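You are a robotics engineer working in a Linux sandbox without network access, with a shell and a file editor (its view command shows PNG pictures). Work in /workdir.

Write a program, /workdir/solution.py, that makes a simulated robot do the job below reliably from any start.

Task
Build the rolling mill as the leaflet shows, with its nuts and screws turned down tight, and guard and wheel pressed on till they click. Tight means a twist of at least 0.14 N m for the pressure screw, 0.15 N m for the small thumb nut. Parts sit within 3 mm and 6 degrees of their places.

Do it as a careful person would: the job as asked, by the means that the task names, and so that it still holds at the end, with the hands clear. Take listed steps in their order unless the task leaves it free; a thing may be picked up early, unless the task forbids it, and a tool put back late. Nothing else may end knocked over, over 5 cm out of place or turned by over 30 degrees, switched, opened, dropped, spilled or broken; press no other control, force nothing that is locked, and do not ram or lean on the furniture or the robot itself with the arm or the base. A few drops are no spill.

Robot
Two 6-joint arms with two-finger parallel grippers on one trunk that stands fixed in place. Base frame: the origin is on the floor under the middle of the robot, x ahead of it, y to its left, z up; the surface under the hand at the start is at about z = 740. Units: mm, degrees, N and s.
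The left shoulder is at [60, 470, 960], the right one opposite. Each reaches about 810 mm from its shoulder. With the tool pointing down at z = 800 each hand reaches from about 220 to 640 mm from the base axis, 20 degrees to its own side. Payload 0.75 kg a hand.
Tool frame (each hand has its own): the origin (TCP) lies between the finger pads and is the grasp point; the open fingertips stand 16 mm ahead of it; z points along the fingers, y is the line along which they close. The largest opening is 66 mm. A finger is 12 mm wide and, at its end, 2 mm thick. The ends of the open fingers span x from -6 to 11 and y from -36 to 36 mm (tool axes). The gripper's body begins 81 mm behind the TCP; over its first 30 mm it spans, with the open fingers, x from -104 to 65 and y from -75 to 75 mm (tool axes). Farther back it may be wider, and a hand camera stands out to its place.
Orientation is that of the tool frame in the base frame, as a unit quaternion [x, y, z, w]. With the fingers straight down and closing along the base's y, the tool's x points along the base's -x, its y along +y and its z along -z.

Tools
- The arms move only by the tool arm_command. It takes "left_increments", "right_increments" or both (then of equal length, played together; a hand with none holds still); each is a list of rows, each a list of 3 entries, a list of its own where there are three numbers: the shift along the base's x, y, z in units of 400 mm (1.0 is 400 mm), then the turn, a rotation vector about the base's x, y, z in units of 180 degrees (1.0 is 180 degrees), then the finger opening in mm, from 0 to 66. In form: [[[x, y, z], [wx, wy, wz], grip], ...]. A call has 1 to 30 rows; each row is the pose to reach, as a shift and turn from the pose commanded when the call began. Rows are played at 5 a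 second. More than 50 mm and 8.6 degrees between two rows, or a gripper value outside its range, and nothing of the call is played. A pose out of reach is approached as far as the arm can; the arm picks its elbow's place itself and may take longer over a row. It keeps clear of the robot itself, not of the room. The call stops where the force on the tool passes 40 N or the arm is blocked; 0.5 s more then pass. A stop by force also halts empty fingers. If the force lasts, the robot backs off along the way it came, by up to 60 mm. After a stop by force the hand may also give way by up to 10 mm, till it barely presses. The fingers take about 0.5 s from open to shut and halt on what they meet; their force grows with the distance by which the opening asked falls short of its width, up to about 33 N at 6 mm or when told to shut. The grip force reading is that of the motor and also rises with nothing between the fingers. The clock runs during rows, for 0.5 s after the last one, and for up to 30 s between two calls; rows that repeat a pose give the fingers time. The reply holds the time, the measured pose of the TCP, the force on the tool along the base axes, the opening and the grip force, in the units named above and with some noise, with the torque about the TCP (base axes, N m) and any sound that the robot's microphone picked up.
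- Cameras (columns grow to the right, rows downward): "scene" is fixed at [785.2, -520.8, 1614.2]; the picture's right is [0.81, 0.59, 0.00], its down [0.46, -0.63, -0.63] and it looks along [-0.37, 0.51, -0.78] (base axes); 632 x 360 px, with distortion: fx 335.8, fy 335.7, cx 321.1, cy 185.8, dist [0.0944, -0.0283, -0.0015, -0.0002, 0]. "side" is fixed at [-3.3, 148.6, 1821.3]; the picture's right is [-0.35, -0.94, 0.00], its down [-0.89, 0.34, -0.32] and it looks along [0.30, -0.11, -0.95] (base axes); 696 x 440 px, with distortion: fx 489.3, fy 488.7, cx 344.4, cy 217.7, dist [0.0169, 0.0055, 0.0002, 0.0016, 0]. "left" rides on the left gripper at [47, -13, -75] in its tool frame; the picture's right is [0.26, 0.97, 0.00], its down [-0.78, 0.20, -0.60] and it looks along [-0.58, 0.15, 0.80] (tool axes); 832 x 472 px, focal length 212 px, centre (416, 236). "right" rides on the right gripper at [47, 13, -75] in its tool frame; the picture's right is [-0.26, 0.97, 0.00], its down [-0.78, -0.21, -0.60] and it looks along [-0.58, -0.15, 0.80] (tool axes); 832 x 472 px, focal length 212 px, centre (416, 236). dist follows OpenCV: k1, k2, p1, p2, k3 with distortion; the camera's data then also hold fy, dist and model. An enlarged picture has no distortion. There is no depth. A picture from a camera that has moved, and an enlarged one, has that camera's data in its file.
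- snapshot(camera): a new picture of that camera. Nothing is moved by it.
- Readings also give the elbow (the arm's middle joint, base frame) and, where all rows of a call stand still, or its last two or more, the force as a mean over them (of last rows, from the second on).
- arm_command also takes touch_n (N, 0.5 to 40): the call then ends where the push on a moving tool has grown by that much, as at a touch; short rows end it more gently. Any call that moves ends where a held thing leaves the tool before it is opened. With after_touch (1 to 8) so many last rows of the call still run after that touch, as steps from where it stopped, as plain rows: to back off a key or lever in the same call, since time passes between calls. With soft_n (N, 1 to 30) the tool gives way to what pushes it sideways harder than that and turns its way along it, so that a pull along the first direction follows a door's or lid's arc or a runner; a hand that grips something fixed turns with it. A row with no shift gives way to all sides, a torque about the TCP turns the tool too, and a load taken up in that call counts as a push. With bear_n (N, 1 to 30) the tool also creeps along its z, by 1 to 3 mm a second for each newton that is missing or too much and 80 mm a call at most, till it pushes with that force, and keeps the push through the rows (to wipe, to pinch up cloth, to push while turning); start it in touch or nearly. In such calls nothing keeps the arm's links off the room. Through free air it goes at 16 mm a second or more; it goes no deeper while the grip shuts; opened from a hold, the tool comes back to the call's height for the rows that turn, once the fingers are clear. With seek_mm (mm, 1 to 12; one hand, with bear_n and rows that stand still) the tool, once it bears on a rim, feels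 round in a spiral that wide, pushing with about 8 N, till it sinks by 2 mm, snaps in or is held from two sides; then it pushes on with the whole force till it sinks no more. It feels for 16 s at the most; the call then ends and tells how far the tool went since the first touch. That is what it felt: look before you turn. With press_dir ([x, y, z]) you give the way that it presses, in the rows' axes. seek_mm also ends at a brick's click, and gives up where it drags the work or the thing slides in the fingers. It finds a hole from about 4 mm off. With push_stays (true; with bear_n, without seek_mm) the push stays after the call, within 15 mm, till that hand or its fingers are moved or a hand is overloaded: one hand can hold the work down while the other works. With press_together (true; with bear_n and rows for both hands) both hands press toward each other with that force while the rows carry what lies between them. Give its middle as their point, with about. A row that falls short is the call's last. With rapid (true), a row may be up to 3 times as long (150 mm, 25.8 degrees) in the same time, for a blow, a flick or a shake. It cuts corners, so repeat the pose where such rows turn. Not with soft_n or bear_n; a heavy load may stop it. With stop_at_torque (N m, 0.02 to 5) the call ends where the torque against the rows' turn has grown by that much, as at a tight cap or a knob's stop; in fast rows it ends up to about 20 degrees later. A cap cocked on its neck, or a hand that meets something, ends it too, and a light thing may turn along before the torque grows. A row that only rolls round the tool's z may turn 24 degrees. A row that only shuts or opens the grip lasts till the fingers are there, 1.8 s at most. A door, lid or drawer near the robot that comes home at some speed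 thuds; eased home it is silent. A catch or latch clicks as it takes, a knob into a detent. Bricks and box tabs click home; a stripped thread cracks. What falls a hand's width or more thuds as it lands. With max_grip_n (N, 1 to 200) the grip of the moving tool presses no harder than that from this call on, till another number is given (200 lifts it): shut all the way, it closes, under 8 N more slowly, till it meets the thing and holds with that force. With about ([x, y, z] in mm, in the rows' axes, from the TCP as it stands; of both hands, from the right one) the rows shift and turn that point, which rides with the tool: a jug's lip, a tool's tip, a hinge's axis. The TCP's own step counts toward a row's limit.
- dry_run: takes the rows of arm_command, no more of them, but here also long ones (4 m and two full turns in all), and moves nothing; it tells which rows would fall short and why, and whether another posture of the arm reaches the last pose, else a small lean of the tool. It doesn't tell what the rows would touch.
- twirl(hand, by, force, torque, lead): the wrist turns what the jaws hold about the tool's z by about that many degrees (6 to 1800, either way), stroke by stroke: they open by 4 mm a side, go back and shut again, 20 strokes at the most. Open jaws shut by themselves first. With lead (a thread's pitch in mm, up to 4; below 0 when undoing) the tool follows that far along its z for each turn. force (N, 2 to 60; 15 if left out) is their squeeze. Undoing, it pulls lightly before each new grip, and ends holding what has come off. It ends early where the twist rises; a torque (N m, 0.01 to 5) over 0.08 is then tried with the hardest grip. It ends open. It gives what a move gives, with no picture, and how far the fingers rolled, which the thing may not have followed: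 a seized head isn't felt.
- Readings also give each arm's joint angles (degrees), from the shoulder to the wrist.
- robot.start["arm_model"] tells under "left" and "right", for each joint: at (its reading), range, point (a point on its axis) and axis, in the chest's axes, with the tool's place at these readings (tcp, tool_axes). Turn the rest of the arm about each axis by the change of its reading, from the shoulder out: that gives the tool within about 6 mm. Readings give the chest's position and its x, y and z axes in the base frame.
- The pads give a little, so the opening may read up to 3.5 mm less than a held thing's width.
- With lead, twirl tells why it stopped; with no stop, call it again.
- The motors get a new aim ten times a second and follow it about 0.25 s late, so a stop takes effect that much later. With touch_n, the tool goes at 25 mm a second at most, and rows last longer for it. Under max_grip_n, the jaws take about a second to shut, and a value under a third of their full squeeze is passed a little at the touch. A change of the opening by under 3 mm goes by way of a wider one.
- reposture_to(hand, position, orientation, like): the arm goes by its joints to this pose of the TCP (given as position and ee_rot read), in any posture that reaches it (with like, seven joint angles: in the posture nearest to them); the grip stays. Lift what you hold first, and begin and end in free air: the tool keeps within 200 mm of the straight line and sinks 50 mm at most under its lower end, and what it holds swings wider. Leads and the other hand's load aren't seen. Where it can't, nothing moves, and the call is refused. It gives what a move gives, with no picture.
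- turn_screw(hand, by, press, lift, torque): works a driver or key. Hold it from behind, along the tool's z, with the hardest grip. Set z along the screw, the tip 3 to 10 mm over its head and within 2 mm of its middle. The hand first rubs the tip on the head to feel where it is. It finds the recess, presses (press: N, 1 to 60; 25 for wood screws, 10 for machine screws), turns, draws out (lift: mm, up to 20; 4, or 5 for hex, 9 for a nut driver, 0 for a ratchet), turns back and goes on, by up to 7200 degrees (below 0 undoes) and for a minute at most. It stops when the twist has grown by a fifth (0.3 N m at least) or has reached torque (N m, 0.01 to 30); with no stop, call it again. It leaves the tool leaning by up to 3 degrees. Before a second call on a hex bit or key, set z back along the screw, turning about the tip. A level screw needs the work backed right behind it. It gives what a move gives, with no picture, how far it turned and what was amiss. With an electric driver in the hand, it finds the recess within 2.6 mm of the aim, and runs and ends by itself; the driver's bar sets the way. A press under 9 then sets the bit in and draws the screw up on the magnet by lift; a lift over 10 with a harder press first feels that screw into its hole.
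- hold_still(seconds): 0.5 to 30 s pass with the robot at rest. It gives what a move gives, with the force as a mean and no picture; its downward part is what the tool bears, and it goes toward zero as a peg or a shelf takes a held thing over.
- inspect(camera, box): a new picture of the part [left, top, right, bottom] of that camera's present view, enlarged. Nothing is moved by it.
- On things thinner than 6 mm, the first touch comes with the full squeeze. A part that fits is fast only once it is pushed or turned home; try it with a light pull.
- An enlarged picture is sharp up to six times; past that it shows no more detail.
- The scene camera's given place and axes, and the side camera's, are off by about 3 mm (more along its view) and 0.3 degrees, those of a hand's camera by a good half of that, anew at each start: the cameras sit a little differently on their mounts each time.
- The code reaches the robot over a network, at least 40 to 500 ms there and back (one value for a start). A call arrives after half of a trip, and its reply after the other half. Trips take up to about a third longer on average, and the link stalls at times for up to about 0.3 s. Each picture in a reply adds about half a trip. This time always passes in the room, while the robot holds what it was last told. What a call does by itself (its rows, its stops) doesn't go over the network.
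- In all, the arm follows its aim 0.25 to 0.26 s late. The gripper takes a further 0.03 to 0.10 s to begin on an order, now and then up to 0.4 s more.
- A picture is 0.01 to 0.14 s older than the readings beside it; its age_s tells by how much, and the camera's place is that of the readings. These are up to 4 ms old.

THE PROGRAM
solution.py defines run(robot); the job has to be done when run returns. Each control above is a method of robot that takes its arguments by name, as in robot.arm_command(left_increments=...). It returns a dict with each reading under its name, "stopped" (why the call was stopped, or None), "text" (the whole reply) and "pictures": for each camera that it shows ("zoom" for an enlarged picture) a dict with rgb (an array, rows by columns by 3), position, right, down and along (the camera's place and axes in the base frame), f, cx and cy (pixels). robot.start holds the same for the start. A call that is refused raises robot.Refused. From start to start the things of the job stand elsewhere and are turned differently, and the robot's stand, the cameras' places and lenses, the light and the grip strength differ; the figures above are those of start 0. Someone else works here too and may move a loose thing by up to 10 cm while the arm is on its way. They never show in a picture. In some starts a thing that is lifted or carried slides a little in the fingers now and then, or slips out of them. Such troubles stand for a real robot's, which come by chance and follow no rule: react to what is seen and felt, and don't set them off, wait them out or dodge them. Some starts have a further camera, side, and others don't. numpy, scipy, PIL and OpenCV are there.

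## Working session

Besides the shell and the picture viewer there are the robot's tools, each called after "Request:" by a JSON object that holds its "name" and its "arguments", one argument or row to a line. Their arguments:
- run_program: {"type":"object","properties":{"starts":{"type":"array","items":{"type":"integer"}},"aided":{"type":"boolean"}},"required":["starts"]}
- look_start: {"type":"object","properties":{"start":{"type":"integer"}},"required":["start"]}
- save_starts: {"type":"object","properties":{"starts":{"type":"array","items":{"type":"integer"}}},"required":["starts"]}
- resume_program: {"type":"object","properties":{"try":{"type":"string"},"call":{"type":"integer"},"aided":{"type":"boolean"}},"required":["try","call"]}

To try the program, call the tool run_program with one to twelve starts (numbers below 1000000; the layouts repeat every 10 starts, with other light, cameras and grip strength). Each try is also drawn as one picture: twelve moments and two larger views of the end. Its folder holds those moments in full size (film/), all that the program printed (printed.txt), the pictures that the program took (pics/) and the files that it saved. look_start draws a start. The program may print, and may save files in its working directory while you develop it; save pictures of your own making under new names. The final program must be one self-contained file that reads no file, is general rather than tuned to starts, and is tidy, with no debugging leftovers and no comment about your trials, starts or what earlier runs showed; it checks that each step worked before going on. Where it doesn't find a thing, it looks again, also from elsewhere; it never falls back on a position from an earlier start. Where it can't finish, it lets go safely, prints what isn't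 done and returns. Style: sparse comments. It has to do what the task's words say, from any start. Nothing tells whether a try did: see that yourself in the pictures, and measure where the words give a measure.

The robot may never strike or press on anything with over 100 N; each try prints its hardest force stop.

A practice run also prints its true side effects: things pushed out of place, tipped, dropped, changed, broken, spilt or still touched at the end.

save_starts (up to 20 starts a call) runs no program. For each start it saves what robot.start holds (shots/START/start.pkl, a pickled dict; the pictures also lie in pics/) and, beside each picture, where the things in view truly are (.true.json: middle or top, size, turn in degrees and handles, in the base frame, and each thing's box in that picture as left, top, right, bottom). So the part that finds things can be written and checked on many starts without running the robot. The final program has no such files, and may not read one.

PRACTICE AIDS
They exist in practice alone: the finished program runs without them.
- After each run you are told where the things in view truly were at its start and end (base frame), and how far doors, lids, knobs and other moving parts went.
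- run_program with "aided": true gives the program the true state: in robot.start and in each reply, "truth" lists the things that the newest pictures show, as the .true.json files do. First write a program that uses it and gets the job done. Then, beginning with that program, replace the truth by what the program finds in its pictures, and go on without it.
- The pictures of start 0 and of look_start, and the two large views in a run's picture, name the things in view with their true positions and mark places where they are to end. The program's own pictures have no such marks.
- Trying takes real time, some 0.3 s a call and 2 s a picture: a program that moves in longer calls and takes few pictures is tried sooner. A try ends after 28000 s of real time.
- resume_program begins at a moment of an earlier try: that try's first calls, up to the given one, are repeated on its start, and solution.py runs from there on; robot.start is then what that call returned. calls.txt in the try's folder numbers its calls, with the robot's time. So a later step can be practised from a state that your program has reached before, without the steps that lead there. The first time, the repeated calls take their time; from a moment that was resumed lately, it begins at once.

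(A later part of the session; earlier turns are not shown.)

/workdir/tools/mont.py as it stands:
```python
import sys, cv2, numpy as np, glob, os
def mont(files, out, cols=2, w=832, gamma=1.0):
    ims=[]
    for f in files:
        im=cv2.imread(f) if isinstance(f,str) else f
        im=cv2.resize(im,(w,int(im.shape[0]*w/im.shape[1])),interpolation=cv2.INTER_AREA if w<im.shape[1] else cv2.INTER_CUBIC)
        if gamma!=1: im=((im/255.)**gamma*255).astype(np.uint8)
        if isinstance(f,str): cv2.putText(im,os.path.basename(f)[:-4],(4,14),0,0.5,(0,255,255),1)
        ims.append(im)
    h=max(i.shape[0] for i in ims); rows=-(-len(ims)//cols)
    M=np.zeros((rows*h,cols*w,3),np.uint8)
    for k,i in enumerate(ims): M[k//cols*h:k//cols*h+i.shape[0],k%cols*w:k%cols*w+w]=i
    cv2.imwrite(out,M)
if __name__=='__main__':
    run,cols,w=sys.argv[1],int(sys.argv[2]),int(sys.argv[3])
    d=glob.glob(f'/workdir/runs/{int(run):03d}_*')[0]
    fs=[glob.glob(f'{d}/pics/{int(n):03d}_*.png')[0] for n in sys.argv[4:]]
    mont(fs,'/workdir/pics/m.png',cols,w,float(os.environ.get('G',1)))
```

View /workdir/pics/m1.png

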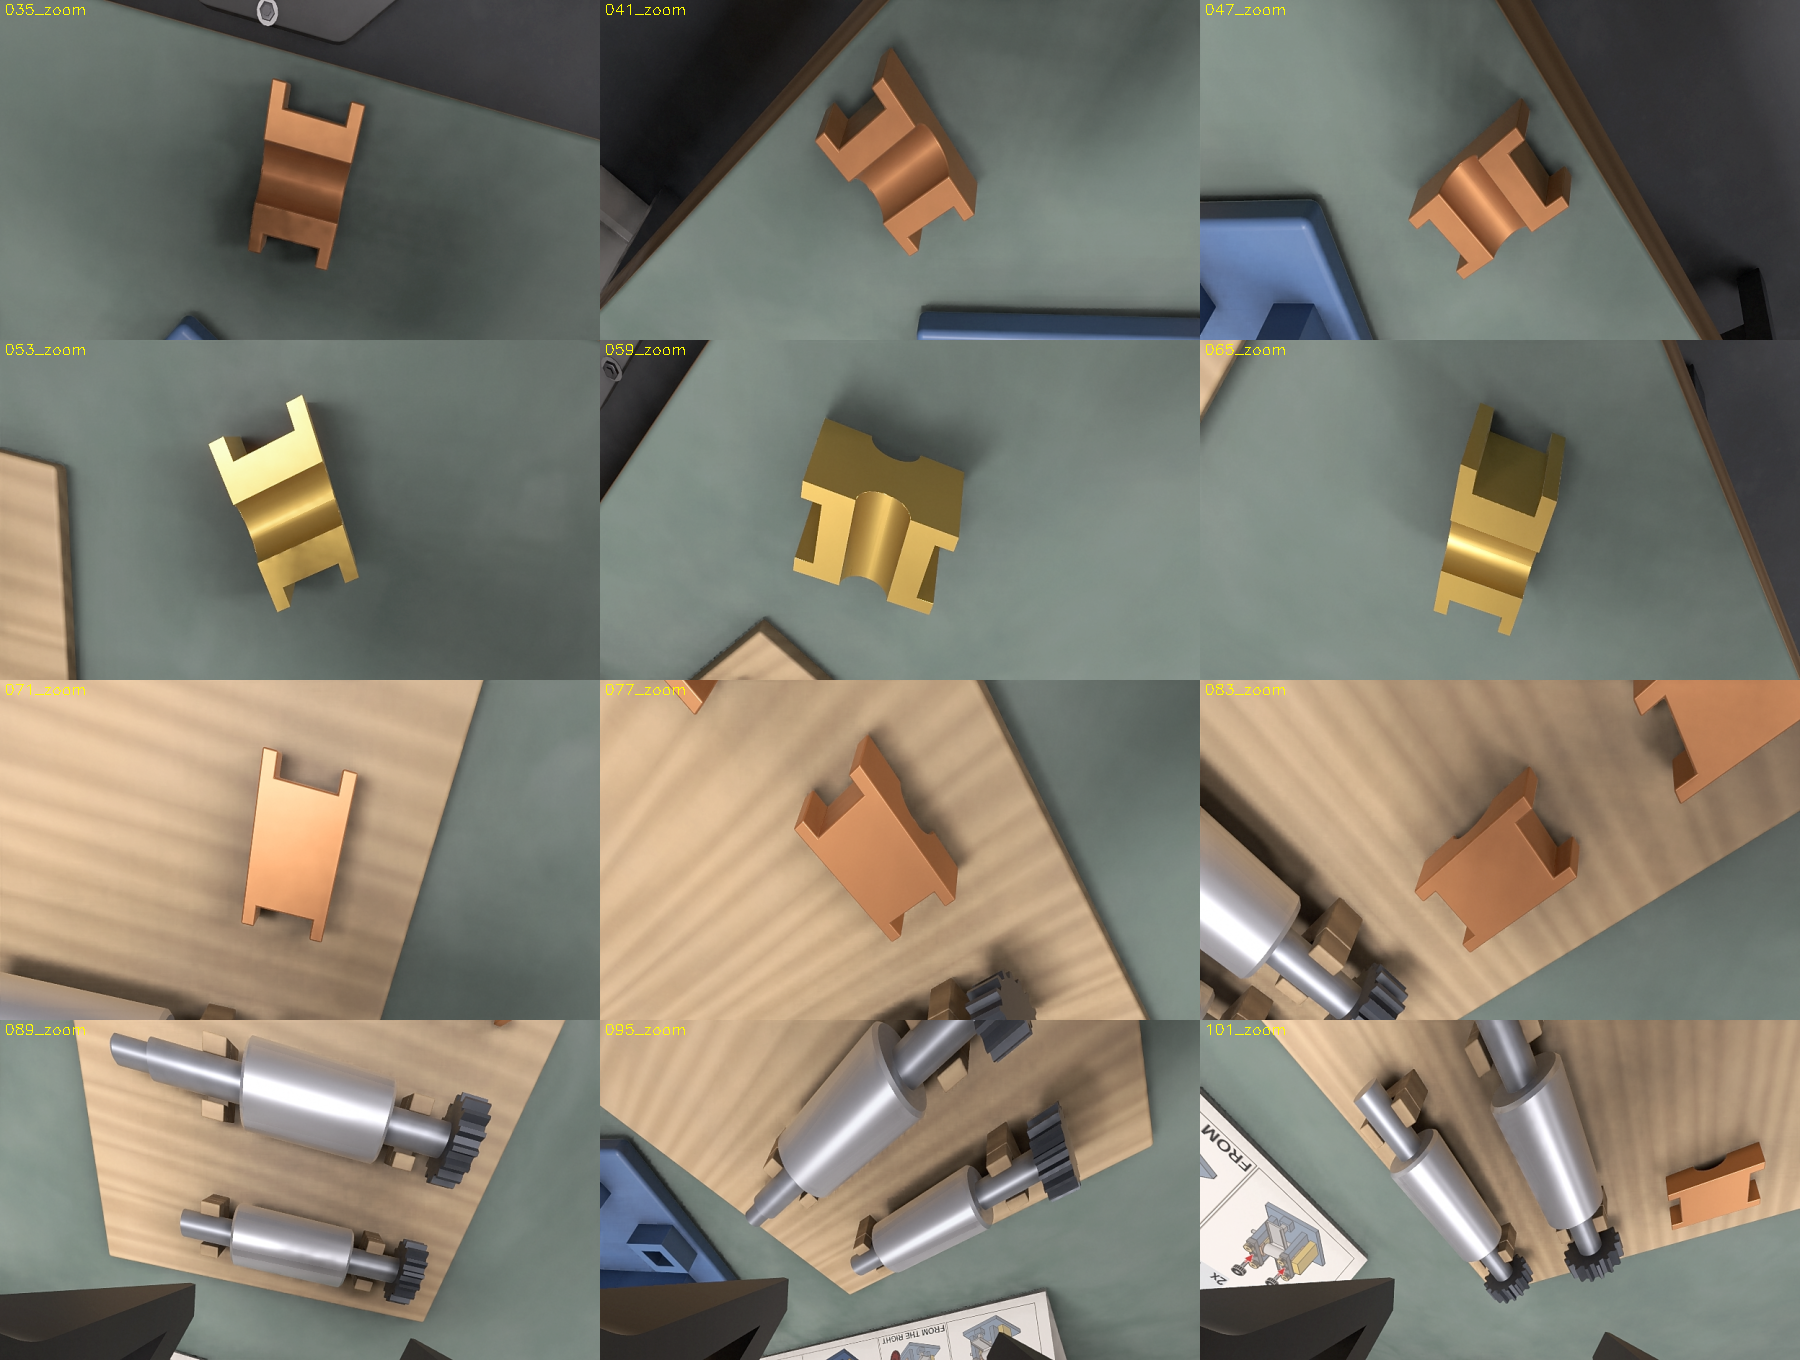

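View /workdir/pics/m.png

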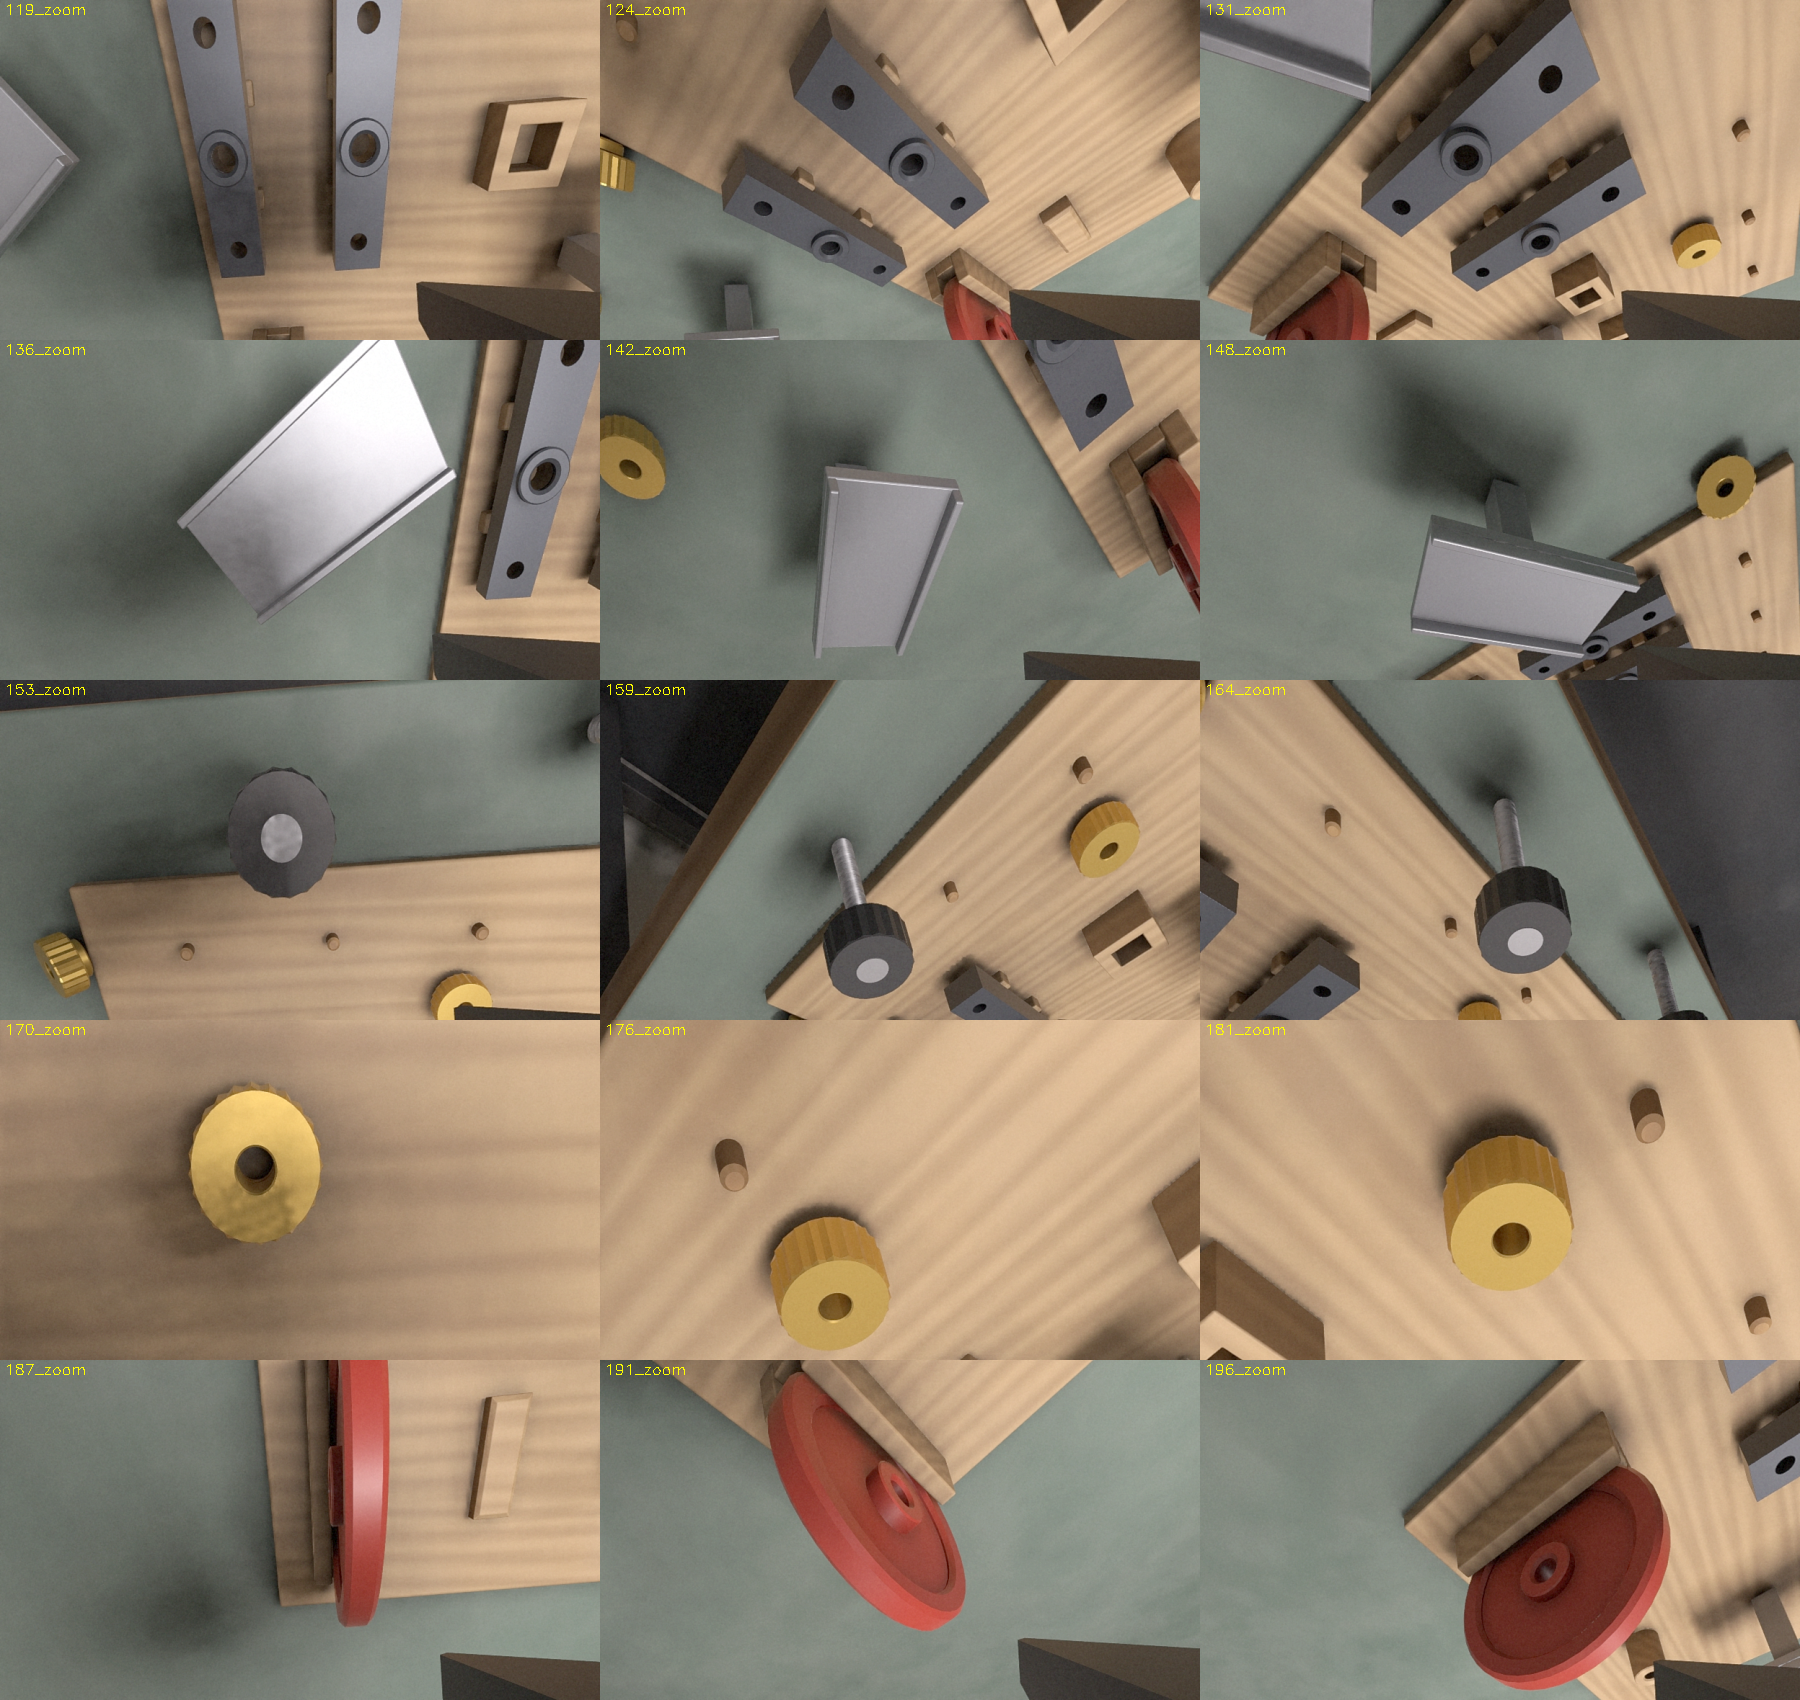

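```bash
cd /workdir; python3 -c "
import sys; sys.path.insert(0,'tools')
from mont import mont
mont([f'shots/{s}/pics/000_scene.png' for s in [2,3,4,5,6,7,8,9,10,11,15,19]],'pics/m.png',3,632)
import json
for s in range(20):
    a=json.load(open(f'shots/{s}/pics/000_scene.json')); b=json.load(open(f'shots/{s}/pics/000_side.json'));c=json.load(open(f'shots/{s}/pics/000_left.json'))
    print(s,a['position'],a['along'],a['f'],a['cx'],a['cy'],'|',b['position'],b['f'],b['cx'],'|',c['f'],c['cx'],c['cy'],c.get('dist'))
"
```

```text
0 [785.2, -520.8, 1614.2] [-0.3708, 0.5053, -0.7792] 335.8 321.1 185.8 | [-3.3, 148.6, 1821.3] 489.3 344.4 | 212.1 416.0 236.0 None
1 [782.8, -577.4, 1619.7] [-0.3018, 0.5057, -0.8082] 328.7 321.1 185.8 | [-48.9, 137.8, 2187.7] 588.7 344.4 | 212.1 416.0 236.0 None
2 [628.2, 976.6, 1806.3] [-0.1731, -0.6694, -0.7224] 467.2 321.1 185.8 | [72.0, 96.7, 2177.4] 588.7 344.4 | 212.1 416.0 236.0 None
3 [351.2, 720.8, 1437.9] [0.2308, -0.728, -0.6456] 373.0 321.1 185.8 | [450.0, -130.3, 1871.3] 536.8 344.4 | 212.1 416.0 236.0 None
4 [525.1, 646.7, 1416.6] [-0.0884, -0.7339, -0.6735] 402.2 321.1 185.8 | [784.8, -113.6, 1788.1] 457.6 344.4 | 212.1 416.0 236.0 None
5 [565.8, -595.6, 1686.3] [-0.1597, 0.5079, -0.8465] 307.7 321.1 185.8 | [6.3, -295.7, 2158.1] 588.7 344.4 | 212.1 416.0 236.0 None
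6 [813.6, 496.2, 1544.3] [-0.3998, -0.547, -0.7355] 347.6 321.1 185.8 | [233.0, 171.7, 1814.6] 412.5 344.4 | 212.1 416.0 236.0 None
7 [198.6, 807.8, 1442.2] [0.2537, -0.7066, -0.6605] 396.3 321.1 185.8 | [600.7, 13.4, 1871.2] 588.7 344.4 | 212.1 416.0 236.0 None
8 [763.4, 705.0, 1997.3] [-0.2605, -0.4775, -0.8391] 441.6 321.1 185.8 | [78.5, -76.4, 2204.5] 588.7 344.4 | 212.1 416.0 236.0 None
9 [579.4, 986.3, 1878.2] [-0.1231, -0.629, -0.7676] 434.1 321.1 185.8 | [-102.8, 797.9, 1878.2] 588.7 344.4 | 212.1 416.0 236.0 None
10 [83.3, 831.5, 1391.0] [0.371, -0.673, -0.6398] 430.7 321.1 185.8 | [498.7, -9.4, 2245.3] 588.7 344.4 | 212.1 416.0 236.0 None
11 [484.4, 955.3, 1901.6] [-0.0589, -0.6357, -0.7697] 440.7 321.1 185.8 | [-81.2, -112.3, 2171.6] 588.7 344.4 | 212.1 416.0 236.0 None
12 [65.4, 761.2, 1941.3] [0.2532, -0.531, -0.8087] 480.6 321.1 185.8 | [659.6, 340.5, 1804.4] 401.6 344.4 | 212.1 416.0 236.0 None
13 [315.5, 1054.8, 1558.1] [0.1977, -0.8062, -0.5576] 487.3 321.1 185.8 | [549.0, -350.9, 1825.1] 437.5 344.4 | 212.1 416.0 236.0 None
14 [749.6, 401.1, 1614.4] [-0.3574, -0.462, -0.8117] 333.8 321.1 185.8 | [291.3, 72.2, 1827.2] 438.8 344.4 | 212.1 416.0 236.0 None
15 [643.7, 730.8, 1458.5] [-0.2703, -0.6639, -0.6973] 406.3 321.1 185.8 | [111.5, -107.6, 1849.6] 506.8 344.4 | 212.1 416.0 236.0 None
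16 [-61.2, 562.0, 1937.0] [0.3366, -0.4978, -0.7993] 487.3 321.1 185.8 | [715.1, -302.1, 1792.3] 440.9 344.4 | 212.1 416.0 236.0 None
17 [392.3, 989.8, 1815.6] [0.02, -0.6578, -0.753] 487.3 321.1 185.8 | [195.0, -107.4, 1855.6] 559.3 344.4 | 212.1 416.0 236.0 None
18 [-357.8, 724.8, 1724.3] [0.5661, -0.5276, -0.6334] 487.3 321.1 185.8 | [83.8, -205.4, 2190.6] 588.7 344.4 | 212.1 416.0 236.0 None
19 [842.4, -528.6, 1601.3] [-0.414, 0.4654, -0.7823] 308.1 321.1 185.8 | [223.9, 198.3, 1866.1] 498.0 344.4 | 212.1 416.0 236.0 None
```

View /workdir/pics/m.png

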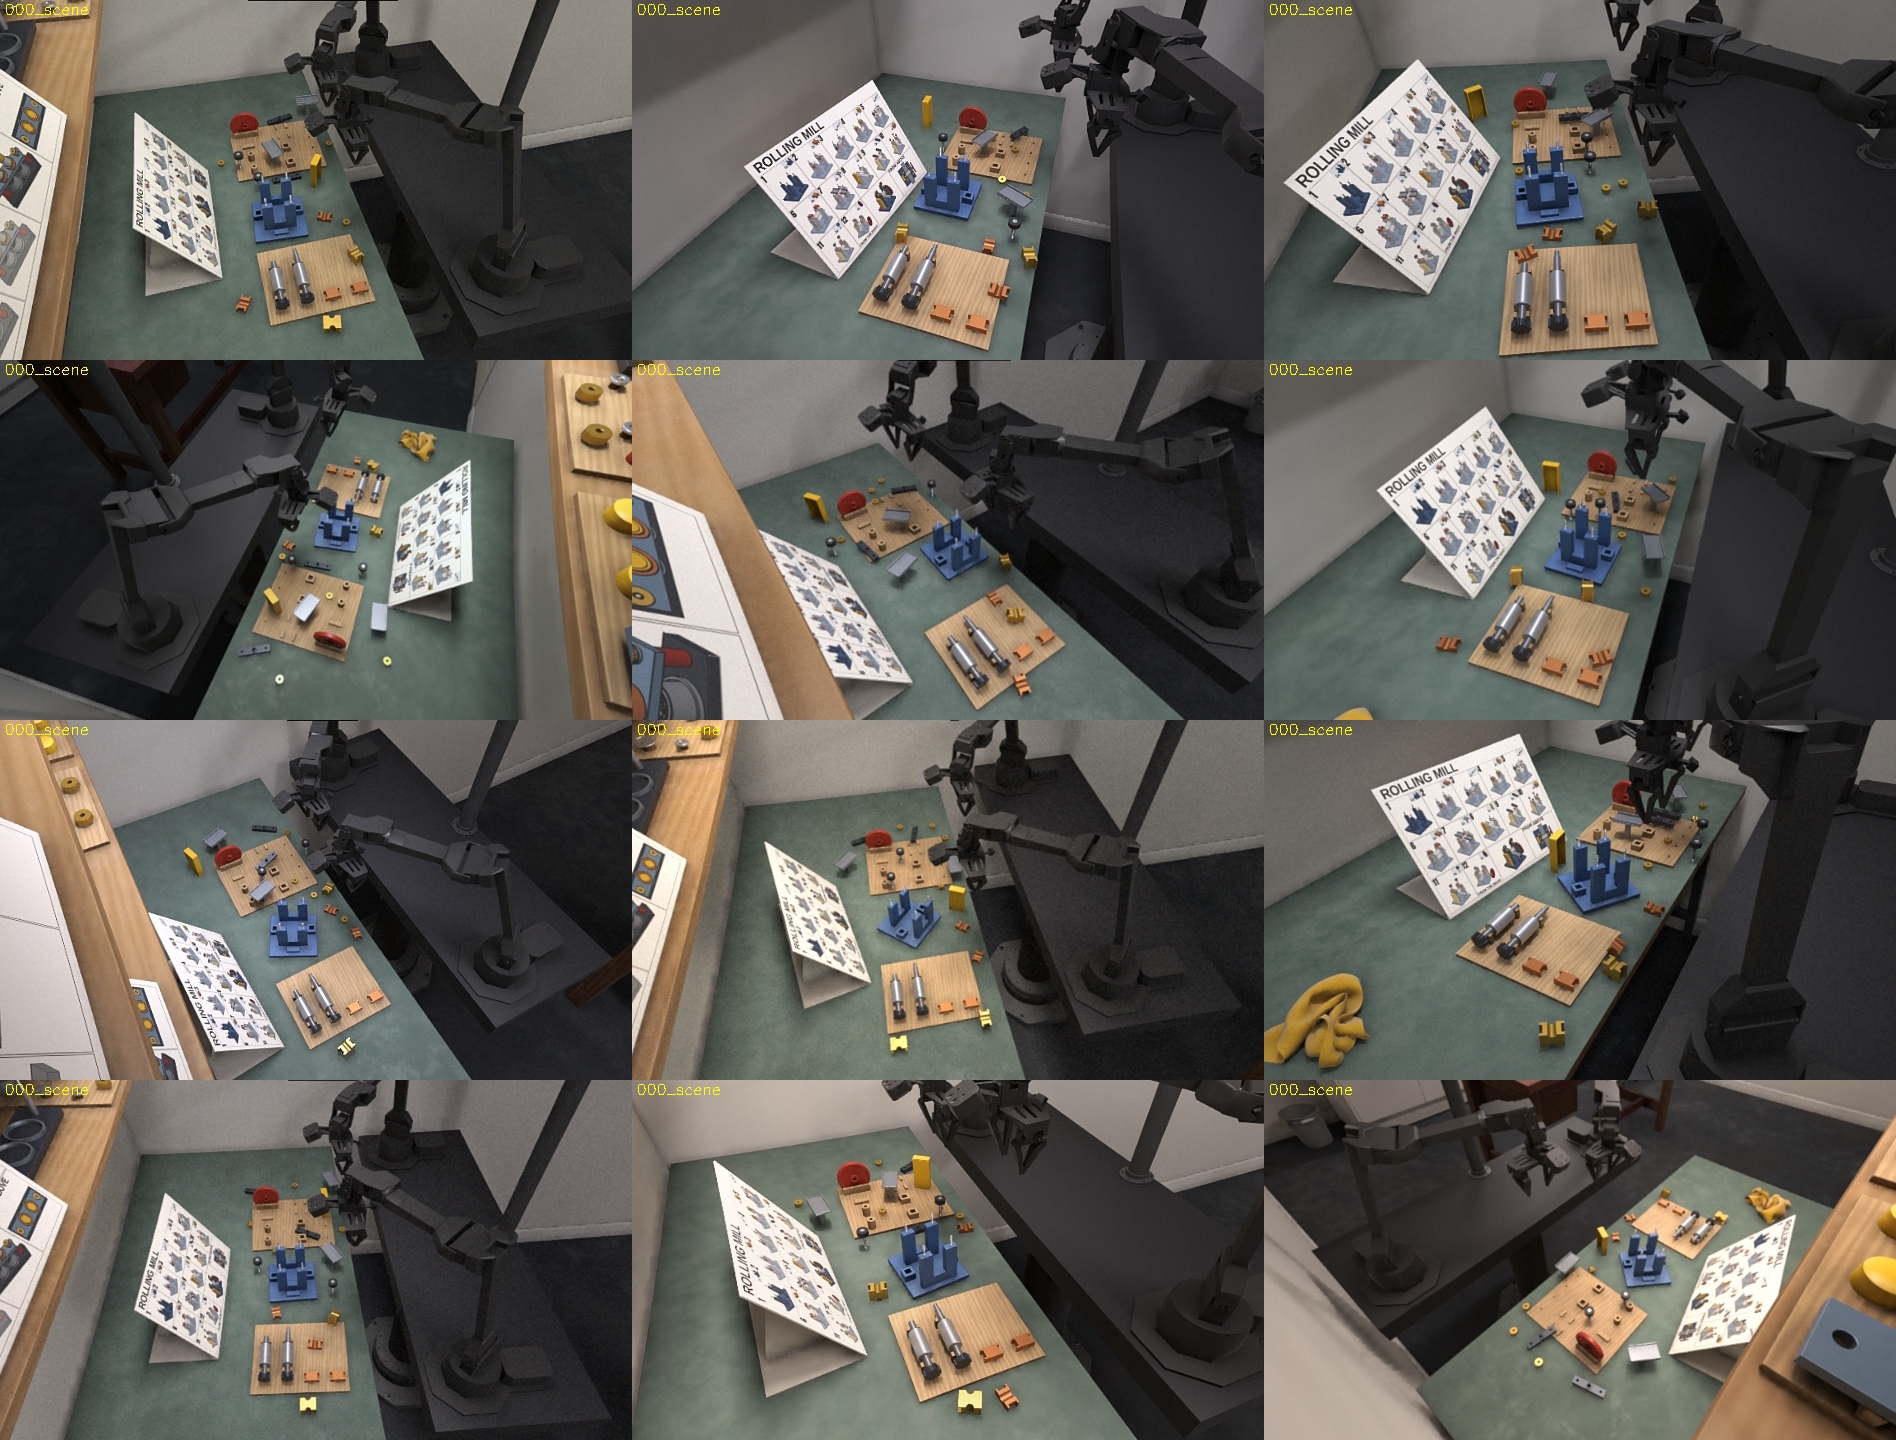

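```bash
cd /workdir; cat > tools/io_.py <<'EOF'
import json, glob, cv2, numpy as np
def rundir(run): return glob.glob(f'/workdir/runs/{int(run):03d}_*')[0]
def load(run,n):
    f=glob.glob(f'{rundir(run)}/pics/{n:03d}_*.png')[0]
    p=json.load(open(f[:-4]+'.json'))
    p={k:(np.array(v) if isinstance(v,list) else v) for k,v in p.items()}
    p['rgb']=cv2.imread(f)[:,:,::-1].copy(); return p
def back(p,uv,z):
    d=p['along']+p['right']*(uv[0]-p['cx'])/p['f']+p['down']*(uv[1]-p['cy'])/p['f']
    return p['position']+d*(z-p['position'][2])/d[2]
EOF
python3 -c "
import sys; sys.path.insert(0,'tools')
from io_ import *
from scipy.optimize import least_squares
from scipy.spatial.transform import Rotation as Rot
# params: sx,sy (stud), cx0,cx1 (cheek faces), wy, oy, hz (post top), sill, base h, socket x,y0,y1,z
def pts(v):
    sx,sy,c0,c1,wy,oy,hz,sill,bh,kx,k0,k1,kz,bx,by=v
    return {
 4:[((sx,-sy,141),(285,40)),((sx,sy,141),(525,49)),((-sx,-sy,141),(329,332)),((-sx,sy,141),(482,340)),((-c0,-oy,bh),(350,225)),((-c0,oy,bh),(491,231)),((-c0,-wy,sill),(393,241)),((-c0,wy,sill),(446,243)),((-c1,wy,sill),(443,271)),((-c0,wy,hz),(445,292)),((-c0,oy,hz),(504,295)),((-c0,-oy,hz),(318,286)),((kx,k0,kz),(506,135)),((kx,k1,kz),(557,138)),((-kx,k0,kz),(498,196)),((-kx,k1,kz),(547,198)),((kx,-k1,kz),(286,123)),((-kx,-k1,kz),(295,186)),((-bx,by,bh),(522,305)),((c0,wy,hz),(458,78)),((c1,wy,hz),(461,13)),((c1,oy,hz),(555,17)),((c0,oy,hz),(544,81))],
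 8:[((sx,-sy,141),(1107-832,175)),((sx,sy,141),(1331-832,193)),((-sx,-sy,141),(1164-832,371)),((-sx,sy,141),(1298-832,383)),((-c0,-oy,bh),(1186-832,213)),((-c0,oy,bh),(1329-832,225)),((c1,-oy,hz),(1089-832,99)),((c1,-wy,hz),(1183-832,105)),((c1,wy,hz),(1279-832,113)),((c1,oy,hz),(1375-832,120)),((c1,-wy,sill),(1216-832,33)),((c1,wy,sill),(1291-832,37)),((c0,-wy,sill),(1217-832,85)),((-bx,by,bh),(1368-832,290))],
 11:[((sx,-sy,141),(401,672-472)),((sx,sy,141),(551,780-472)),((-sx,-sy,141),(306,818-472)),((-bx,-by,bh),(271,663-472)),((bx,by,bh),(629,620-472)),((-c0,-oy,bh),(341,633-472)),((-c0,oy,bh),(468,723-472)),((c1,oy,hz),(585,731-472))]}
P={n:load(5,n) for n in (4,8,11)}
Rf=Rot.from_euler('z',145,degrees=True).as_matrix(); T=np.array([461,80,740.])
def res(x,flip):
    out=[]
    for i,(n,l) in enumerate(pts(x[:15]).items()):
        p=P[n]; M=np.array([p['right'],p['down'],p['along']]); e=x[15+6*i:21+6*i]
        for X,uv in l:
            X=np.array(X)*[1,flip,1]
            c=Rot.from_rotvec(e[:3]/100).apply(M@(Rf@X+T-p['position']-e[3:]))
            out+=[p['cx']+p['f']*c[0]/c[2]-uv[0]-.5,p['cy']+p['f']*c[1]/c[2]-uv[1]-.5]
        out+=list(e[3:]*0.05)
    return np.array(out)
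for flip in(1,-1):
    r=least_squares(res,np.r_[44,34,36,52,15,45,115,35,10,14,46,70,30,76,76,np.zeros(18)],args=(flip,),loss='soft_l1')
    print(flip,r.cost,dict(zip('sx,sy,c0,c1,wy,oy,hz,sill,bh,kx,k0,k1,kz,bx,by'.split(','),r.x[:15].round(1).tolist())),r.x[15:].round(1))
"

```

```text
1 92.37841825155877 {'sx': 46.8, 'sy': -35.0, 'c0': 38.6, 'c1': 54.8, 'wy': -16.1, 'oy': -47.1, 'hz': 111.0, 'sill': 42.6, 'bh': 15.7, 'kx': 14.1, 'k0': -45.2, 'k1': -73.2, 'kz': 33.4, 'bx': 81.0, 'by': -76.6} [ 1.4  3.4 -3.2  9.8 -3.5  3.3  1.8  3.  -3.   8.  -2.5  2.9 -0.6  2.5
 -3.   2.8 -7.   6.7]
-1 92.37841844137068 {'sx': 46.8, 'sy': 35.0, 'c0': 38.6, 'c1': 54.8, 'wy': 16.1, 'oy': 47.1, 'hz': 111.0, 'sill': 42.6, 'bh': 15.7, 'kx': 14.1, 'k0': 45.2, 'k1': 73.2, 'kz': 33.4, 'bx': 81.0, 'by': 76.6} [ 1.4  3.4 -3.2  9.8 -3.5  3.3  1.8  3.  -3.   8.  -2.5  2.9 -0.6  2.5
 -3.   2.8 -7.   6.7]
```

```bash
cd /workdir; cat > tools/pfit.py <<'EOF'
"""offline parametric model fit"""
import numpy as np, cv2
from scipy.spatial.transform import Rotation as Rot
from io_ import *
class Sh:
    def __init__(s): s.sol=[]; s.seg=[]; s.crease=[]; s.rods=[]
    def hull(s,A,B,edges=True):
        A,B=np.array(A,float),np.array(B,float); c=(A.mean(0)+B.mean(0))/2; n=len(A); pl=[]
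        for tri in [A[[0,1,2]],B[[0,1,2]]]+[np.array([A[i],A[(i+1)%n],B[i]]) for i in range(n)]:
            v=np.cross(tri[1]-tri[0],tri[2]-tri[0]); v/=np.linalg.norm(v)+1e-12
            if v@(c-tri[0])>0: v=-v
            pl.append(np.r_[v,v@tri[0]])
        s.sol.append(np.array(pl))
        if edges:
            for i in range(n):
                for a,b in ((A[i],A[(i+1)%n]),(B[i],B[(i+1)%n]),(A[i],B[i])): s.seg.append((a,b)); s.crease.append(True)
    def box(s,x0,x1,y0,y1,z0,z1,ix=0,iy=0,edges=True):
        x0,x1=sorted((x0,x1)); y0,y1=sorted((y0,y1))
        s.hull([(x0,y0,z0),(x1,y0,z0),(x1,y1,z0),(x0,y1,z0)],[(x0+ix,y0+iy,z1),(x1-ix,y0+iy,z1),(x1-ix,y1-iy,z1),(x0+ix,y1-iy,z1)],edges)
    def circ(s,c,ax,r,n=32,a0=0,a1=360):
        t=np.radians(np.linspace(a0,a1,n+1)); e=np.eye(3)
        return np.array(c,float)+r*(np.cos(t)[:,None]*e[(ax+1)%3]+np.sin(t)[:,None]*e[(ax+2)%3])
    def line(s,P):
        for a,b in zip(P[:-1],P[1:]): s.seg.append((np.array(a,float),np.array(b,float))); s.crease.append(False)
    def ring(s,c,ax,r,**k): s.line(s.circ(c,ax,r,**k))
    def rod(s,c,ax,h0,h1,r,rings=(1,1),r1=None):
        e=np.eye(3)[ax]; a,b=np.array(c)+e*h0,np.array(c)+e*h1; r1=r if r1 is None else r1
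        s.hull(s.circ(a,ax,r,16)[:-1],s.circ(b,ax,r1,16)[:-1],False)
        if r1==r: s.rods.append((a,b,r))
        if rings[0]: s.ring(a,ax,r)
        if rings[1]: s.ring(b,ax,r1)
    def inside(s,P):
        return np.any([(P@p[:,:3].T-p[:,3]).max(-1)<0 for p in s.sol],0)
    def hidden(s,P,C,eps=.08):
        h=np.zeros(len(P),bool)
        for p in s.sol:
            a=p[:,:3]@C-p[:,3]+eps; b=P@p[:,:3].T-p[:,3]+eps
            with np.errstate(all='ignore'): t=a/(a-b)
            tin=np.where((a>0)&(b<=0),t,0).max(1); tout=np.where((a<=0)&(b>0),t,1).min(1)
            h|=~((a>0)&(b>0)).any(1)&(tin<tout)
        return h
    def segs(s,C):
        S=list(s.seg)
        for a,b,r in s.rods:
            ax=(b-a)/np.linalg.norm(b-a); v=C-a; v=v-ax*(v@ax); d=np.linalg.norm(v); v/=d; k=min(r/d,1)
            for sg in(1,-1):
                o=r*(k*v+sg*np.sqrt(1-k*k)*np.cross(ax,v)); S.append((a+o,b+o))
        return np.array(S)
    def sample(s,C,step):
        S=s.segs(C); L=np.linalg.norm(S[:,1]-S[:,0],axis=1); n=np.maximum(1,np.round(L/step)).astype(int)
        i=np.repeat(np.arange(len(S)),n); t=np.concatenate([(np.arange(k)+.5)/k for k in n])
        D=(S[i,1]-S[i,0]); P=S[i,0]+D*t[:,None]; D/=np.linalg.norm(D,axis=1)[:,None]+1e-9
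        cr=np.r_[s.crease,np.zeros(len(S)-len(s.crease),bool)].astype(bool)[i]
        u=np.cross(D,[.31,.53,.79]); u/=np.linalg.norm(u,axis=1)[:,None]+1e-9; v=np.cross(D,u); a=np.arange(24)*np.pi/12
        cnt=s.inside(P[:,None]+.2*(np.cos(a)[None,:,None]*u[:,None]+np.sin(a)[None,:,None]*v[:,None])).sum(1)
        ok=~(cr&((cnt==12)|(cnt==24)))&~s.hidden(P,C)
        return i[ok],t[ok],D[ok]
def px(p,Q): return np.stack([p['cx']-.5+p['f']*Q[:,0]/Q[:,2],p['cy']-.5+p['f']*Q[:,1]/Q[:,2]],1)
def peaks(img,u,n,L,K=4):
    s=np.arange(-L-1,L+2); t=np.c_[-n[:,1],n[:,0]]; prof=0
    for o in(-1.5,0,1.5):
        G=(u+o*t)[:,None]+s[None,:,None]*n[:,None]
        prof=prof+cv2.remap(img,G[...,0].astype('f4'),G[...,1].astype('f4'),cv2.INTER_LINEAR,borderMode=cv2.BORDER_REPLICATE)/3
    g=np.linalg.norm(prof[:,2:]-prof[:,:-2],axis=2); a,b,c=g[:,:-2],g[:,1:-1],g[:,2:]
    pk=np.where((b>a)&(b>=c),b,0); k=np.argsort(-pk,1)[:,:K]; T=lambda x:np.take_along_axis(x,k,1)
    off=k-L+1+np.clip(.5*(T(a)-T(c))/(T(a)-2*T(b)+T(c)-1e-9),-.5,.5)
    return off,T(pk)
def relpose(p,R,T):
    M=np.array([p['right'],p['down'],p['along']]); U,_,V=np.linalg.svd(M); M=U@V
    return [M@R,M@(np.array(T)-p['position'])]
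def prep(p):
    if 'img' not in p: p['img']=cv2.GaussianBlur(np.sqrt(p['rgb'].astype('f4')+5)*16,(0,0),.8)
    return p['img']
def shift_search(sh,p,pose,rng,step=1.5,rots=(0,)):
    img=prep(p); gx=cv2.Sobel(img,-1,1,0)/4; gy=cv2.Sobel(img,-1,0,1)/4; maps=[]
    for a in np.arange(8)*np.pi/8:
        g=np.linalg.norm(gx*np.cos(a)+gy*np.sin(a),axis=2); o=np.linalg.norm(-gx*np.sin(a)+gy*np.cos(a),axis=2)
        g=np.maximum(g-o,0); g=g/(g+10); maps.append(np.pad(cv2.GaussianBlur(cv2.dilate(g.astype('f4'),np.ones((5,5))),(0,0),2),rng+2))
    best=(-1,)
    for rot in rots:
        R,T=pose; R=R@Rot.from_euler('z',rot,degrees=True).as_matrix(); C=-R.T@T; i,t,D=sh.sample(C,step); S=sh.segs(C); P=S[i,0]+(S[i,1]-S[i,0])*t[:,None]
        u=px(p,P@R.T+T); d=px(p,(P+D*.1)@R.T+T)-u; b=np.round((np.arctan2(d[:,1],d[:,0])+np.pi/2)/(np.pi/8)).astype(int)%8
        H,W=img.shape[:2]; acc=0
        for (x,y),k in zip(np.round(u).astype(int),b):
            if 0<=x<W and 0<=y<H: acc=acc+maps[k][y+2:y+2+2*rng+1:2,x+2:x+2+2*rng+1:2]
        acc=acc/len(u); y,x=np.unravel_index(acc.argmax(),acc.shape)
        if acc.max()>best[0]: best=(acc.max(),R,u.mean(0),np.array([2*x-rng,2*y-rng]))
    _,R,m,s=best; ray=lambda u:np.r_[(u-[p['cx'],p['cy']])/p['f'],1]
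    Q=Rot.align_vectors([ray(m+s)],[ray(m)])[0].as_matrix()
    return [Q@R,Q@pose[1]]
def fit(make,par,free,views,poses,sched,step=1.0,prior=2.0):
    par=dict(par); p0=dict(par); nf=len(free)
    for L,sig,usepar in sched:
        sh=make(**par); alt=[make(**{**par,k:par[k]+.01}) for k in free] if usepar else []
        data=[]
        for p,(R,T) in zip(views,poses):
            C=-R.T@T; i,t,D=sh.sample(C,step); pt=lambda s:(lambda S:S[i,0]+(S[i,1]-S[i,0])*t[:,None])(s.segs(C))
            P=pt(sh); Q=P@R.T+T; u=px(p,Q); d=px(p,(P+D*.1)@R.T+T)-u; d/=np.linalg.norm(d,axis=1)[:,None]+1e-9; n=np.c_[d[:,1],-d[:,0]]
            H,W=p['rgb'].shape[:2]; ok=(u[:,0]>3)&(u[:,0]<W-4)&(u[:,1]>3)&(u[:,1]<H-4)
            g=p['f']/Q[:,2:]*np.c_[n,-(n*Q[:,:2]).sum(1)/Q[:,2]]
            J=np.zeros((len(P),nf+6*len(views))); k=nf+6*len(data); J[:,k:k+3]=np.cross(Q-T,g)/50; J[:,k+3:k+6]=g
            for j,a in enumerate(alt): J[:,j]=(g*((pt(a)-P)@R.T)).sum(1)/.01
            data.append((J[ok],*peaks(prep(p),u[ok],n[ok],L)))
        J,off,st=[np.concatenate(x) for x in zip(*data)]; x=np.zeros(J.shape[1]); st=st**2/(st**2+36)
        for s in np.geomspace(max(L/2,sig),sig,8):
            r=off-(J@x)[:,None]; w=st*np.exp(-r*r/2/s/s); w/=w.sum(1,keepdims=True)+.2
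            W=w.sum(1); lam=np.r_[np.full(nf,1/prior**2),np.full(6*len(views),.02)]*s*s*4
            A=J.T@(J*W[:,None])+np.diag(lam); b=J.T@(w*off).sum(1); b[:nf]+=lam[:nf]*[(p0[k]-par[k])*usepar for k in free] if nf else 0
            x=np.linalg.solve(A,b)
        for j,k in enumerate(free): par[k]+=x[j]
        for v,po in enumerate(poses):
            e=x[nf+6*v:nf+6*v+6]; po[0]=Rot.from_rotvec(e[:3]/50).as_matrix()@po[0]; po[1]=po[1]+e[3:]
    sd=np.sqrt(np.diag(np.linalg.inv(A)))[:nf]
    print(' '.join(f'{k}={par[k]:.2f}'+('?' if s>.3 else '') for k,s in zip(free,sd)),'inl',round(W.mean(),2),'rms',round(np.sqrt((w*r*r).sum()/w.sum()),2))
    return par
def draw(sh,p,pose,step=1.0,crop=True,gamma=.8):
    R,T=pose; C=-R.T@T; i,t,D=sh.sample(C,step); S=sh.segs(C); P=S[i,0]+(S[i,1]-S[i,0])*t[:,None]; u=px(p,P@R.T+T)
    im=((p['rgb'][:,:,::-1]/255.)**gamma*255).astype('u1'); im=cv2.resize(im,None,fx=2,fy=2,interpolation=cv2.INTER_CUBIC); u=u*2+.5
    for x,y in u: cv2.circle(im,(int(x*16),int(y*16)),16,(0,255,0),-1,cv2.LINE_AA,4)
    if crop:
        c=(u.min(0)+u.max(0))/2; h=np.ptp(u,axis=0).max()/2+20
        im=cv2.warpAffine(im,np.array([[1,0,h-c[0]],[0,1,h-c[1]]]),(int(2*h),int(2*h)))
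    return im
def Rz(d): return Rot.from_euler('z',d,degrees=True).as_matrix()
def Rx(d): return Rot.from_euler('x',d,degrees=True).as_matrix()
def Ry(d): return Rot.from_euler('y',d,degrees=True).as_matrix()
def camerr(p,pose,R,T):
    M=np.array([p['right'],p['down'],p['along']]); Mt=pose[0]@R.T; C=np.array(T)-Mt.T@pose[1]
    return (C-p['position']).round(1),Rot.from_matrix(Mt.T@M).as_rotvec(degrees=True).round(2)
EOF
cat > tools/fit_frame.py <<'EOF'
from pfit import *; from mont import mont
def frame(sx,sy,sy2,c0,c1,wy,oy,hz,ch,cx,cy,sill,bh,kx,k0,k1,kz,hx,h0,h1,bx,by,sr,top,l0,l1,ly,lz,tr,tc):
    s=Sh(); s.box(-bx,bx,-by,by,0,bh)
    for a in(1,-1):
        s.box(a*c0,a*c1,-wy,wy,bh,sill)
        for b in(1,-1):
            s.box(a*c0,a*c1,b*wy,b*oy,bh,hz); s.box(a*c0,a*c1,b*wy,b*oy,hz,ch,cx,cy)
            c=(a*sx,b*(sy if a>0 else sy2),0); s.rod(c,2,ch,top-tc,sr,(0,0)); s.ring(np.array(c)+(0,0,top),2,tr,n=12)
        s.box(-kx,kx,a*k0,a*h0,bh,kz); s.box(-kx,kx,a*h1,a*k1,bh,kz); s.box(-kx,-hx,a*h0,a*h1,bh,kz); s.box(kx,hx,a*h0,a*h1,bh,kz)
    s.box(-l1,-l0,-ly,ly,bh,lz)
    return s
if __name__=='__main__':
    par=dict(sx=46.8,sy=35,sy2=35,c0=38.6,c1=54.8,wy=16.1,oy=47.1,hz=111,ch=115,cx=2,cy=2,sill=42.6,bh=14,kx=14,k0=45.2,k1=73.2,kz=33.4,hx=8,h0=52,h1=66,bx=76,by=76,sr=3,top=141,l0=60,l1=72,ly=18,lz=22,tr=2.4,tc=.8)
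    ns=[4,8,11,15,18,22,25,29,106,109,113]; V=[load(5,n) for n in ns]; R,T=Rz(145),[461,80,740]
    poses=[shift_search(frame(**par),p,relpose(p,R,T),70,3,(-4,-2,0,2,4)) for p in V]
    fit(frame,par,[],V,poses,[(20,4,0),(12,3,0),(8,2,0)],2)
    free=[k for k in par if k not in('top',)]
    par=fit(frame,par,free,V,poses,[(12,3,1),(10,2,1),(8,1.5,1),(6,1,1),(4,.7,1),(4,.7,1)],1.5)
    for n,p,po in zip(ns,V,poses): print(n,*camerr(p,po,R,T))
    mont([draw(frame(**par),V[i],poses[i],2) for i in (1,3,4,9)],'../pics/m.png',2,800)
EOF
cd tools; time python3 fit_frame.py
```

```text
 inl 0.79 rms 1.36
sx=45.23 sy=33.88 sy2=33.26 c0=37.84 c1=53.74 wy=16.15 oy=46.14 hz=112.08 ch=113.93 cx=1.86 cy=1.86 sill=43.27 bh=15.41 kx=13.84 k0=44.49 k1=72.21 kz=35.17 hx=7.58 h0=50.70 h1=65.87 bx=68.49 by=74.93 sr=2.29 l0=63.91 l1=77.95 ly=19.23 lz=25.06 tr=2.47 tc=0.80? inl 0.72 rms 0.45
4 [10.3 -4.5 -0.5] [-0.55 -0.79 -2.57]
8 [10.9 -4.6 -0.4] [-0.1  -1.18 -2.32]
11 [ 7.3 -4.8 -0.4] [ 0.36 -0.27 -2.52]
15 [ 4.9 -5.3 -0.9] [ 1.07  0.68 -2.26]
18 [13.  -6.  -0.8] [-0.33 -1.88 -1.81]
22 [13.6 -6.9 -1.2] [-0.53 -2.43 -1.18]
25 [ 12.5 -10.6   1.1] [-0.53 -0.83 -2.51]
29 [ 4.6 -6.5 -0.2] [-0.39 -0.91 -2.47]
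106 [2.4 1.8 1.9] [ 1.44 -3.05  0.58]
109 [ 3.2 -1.2 -1.4] [-0.56 -2.8  -0.83]
113 [-3.4  4.3  4.5] [ 2.38 -1.7   2.73]
real	0m35.030s
user	0m35.315s
sys	0m1.244s
```

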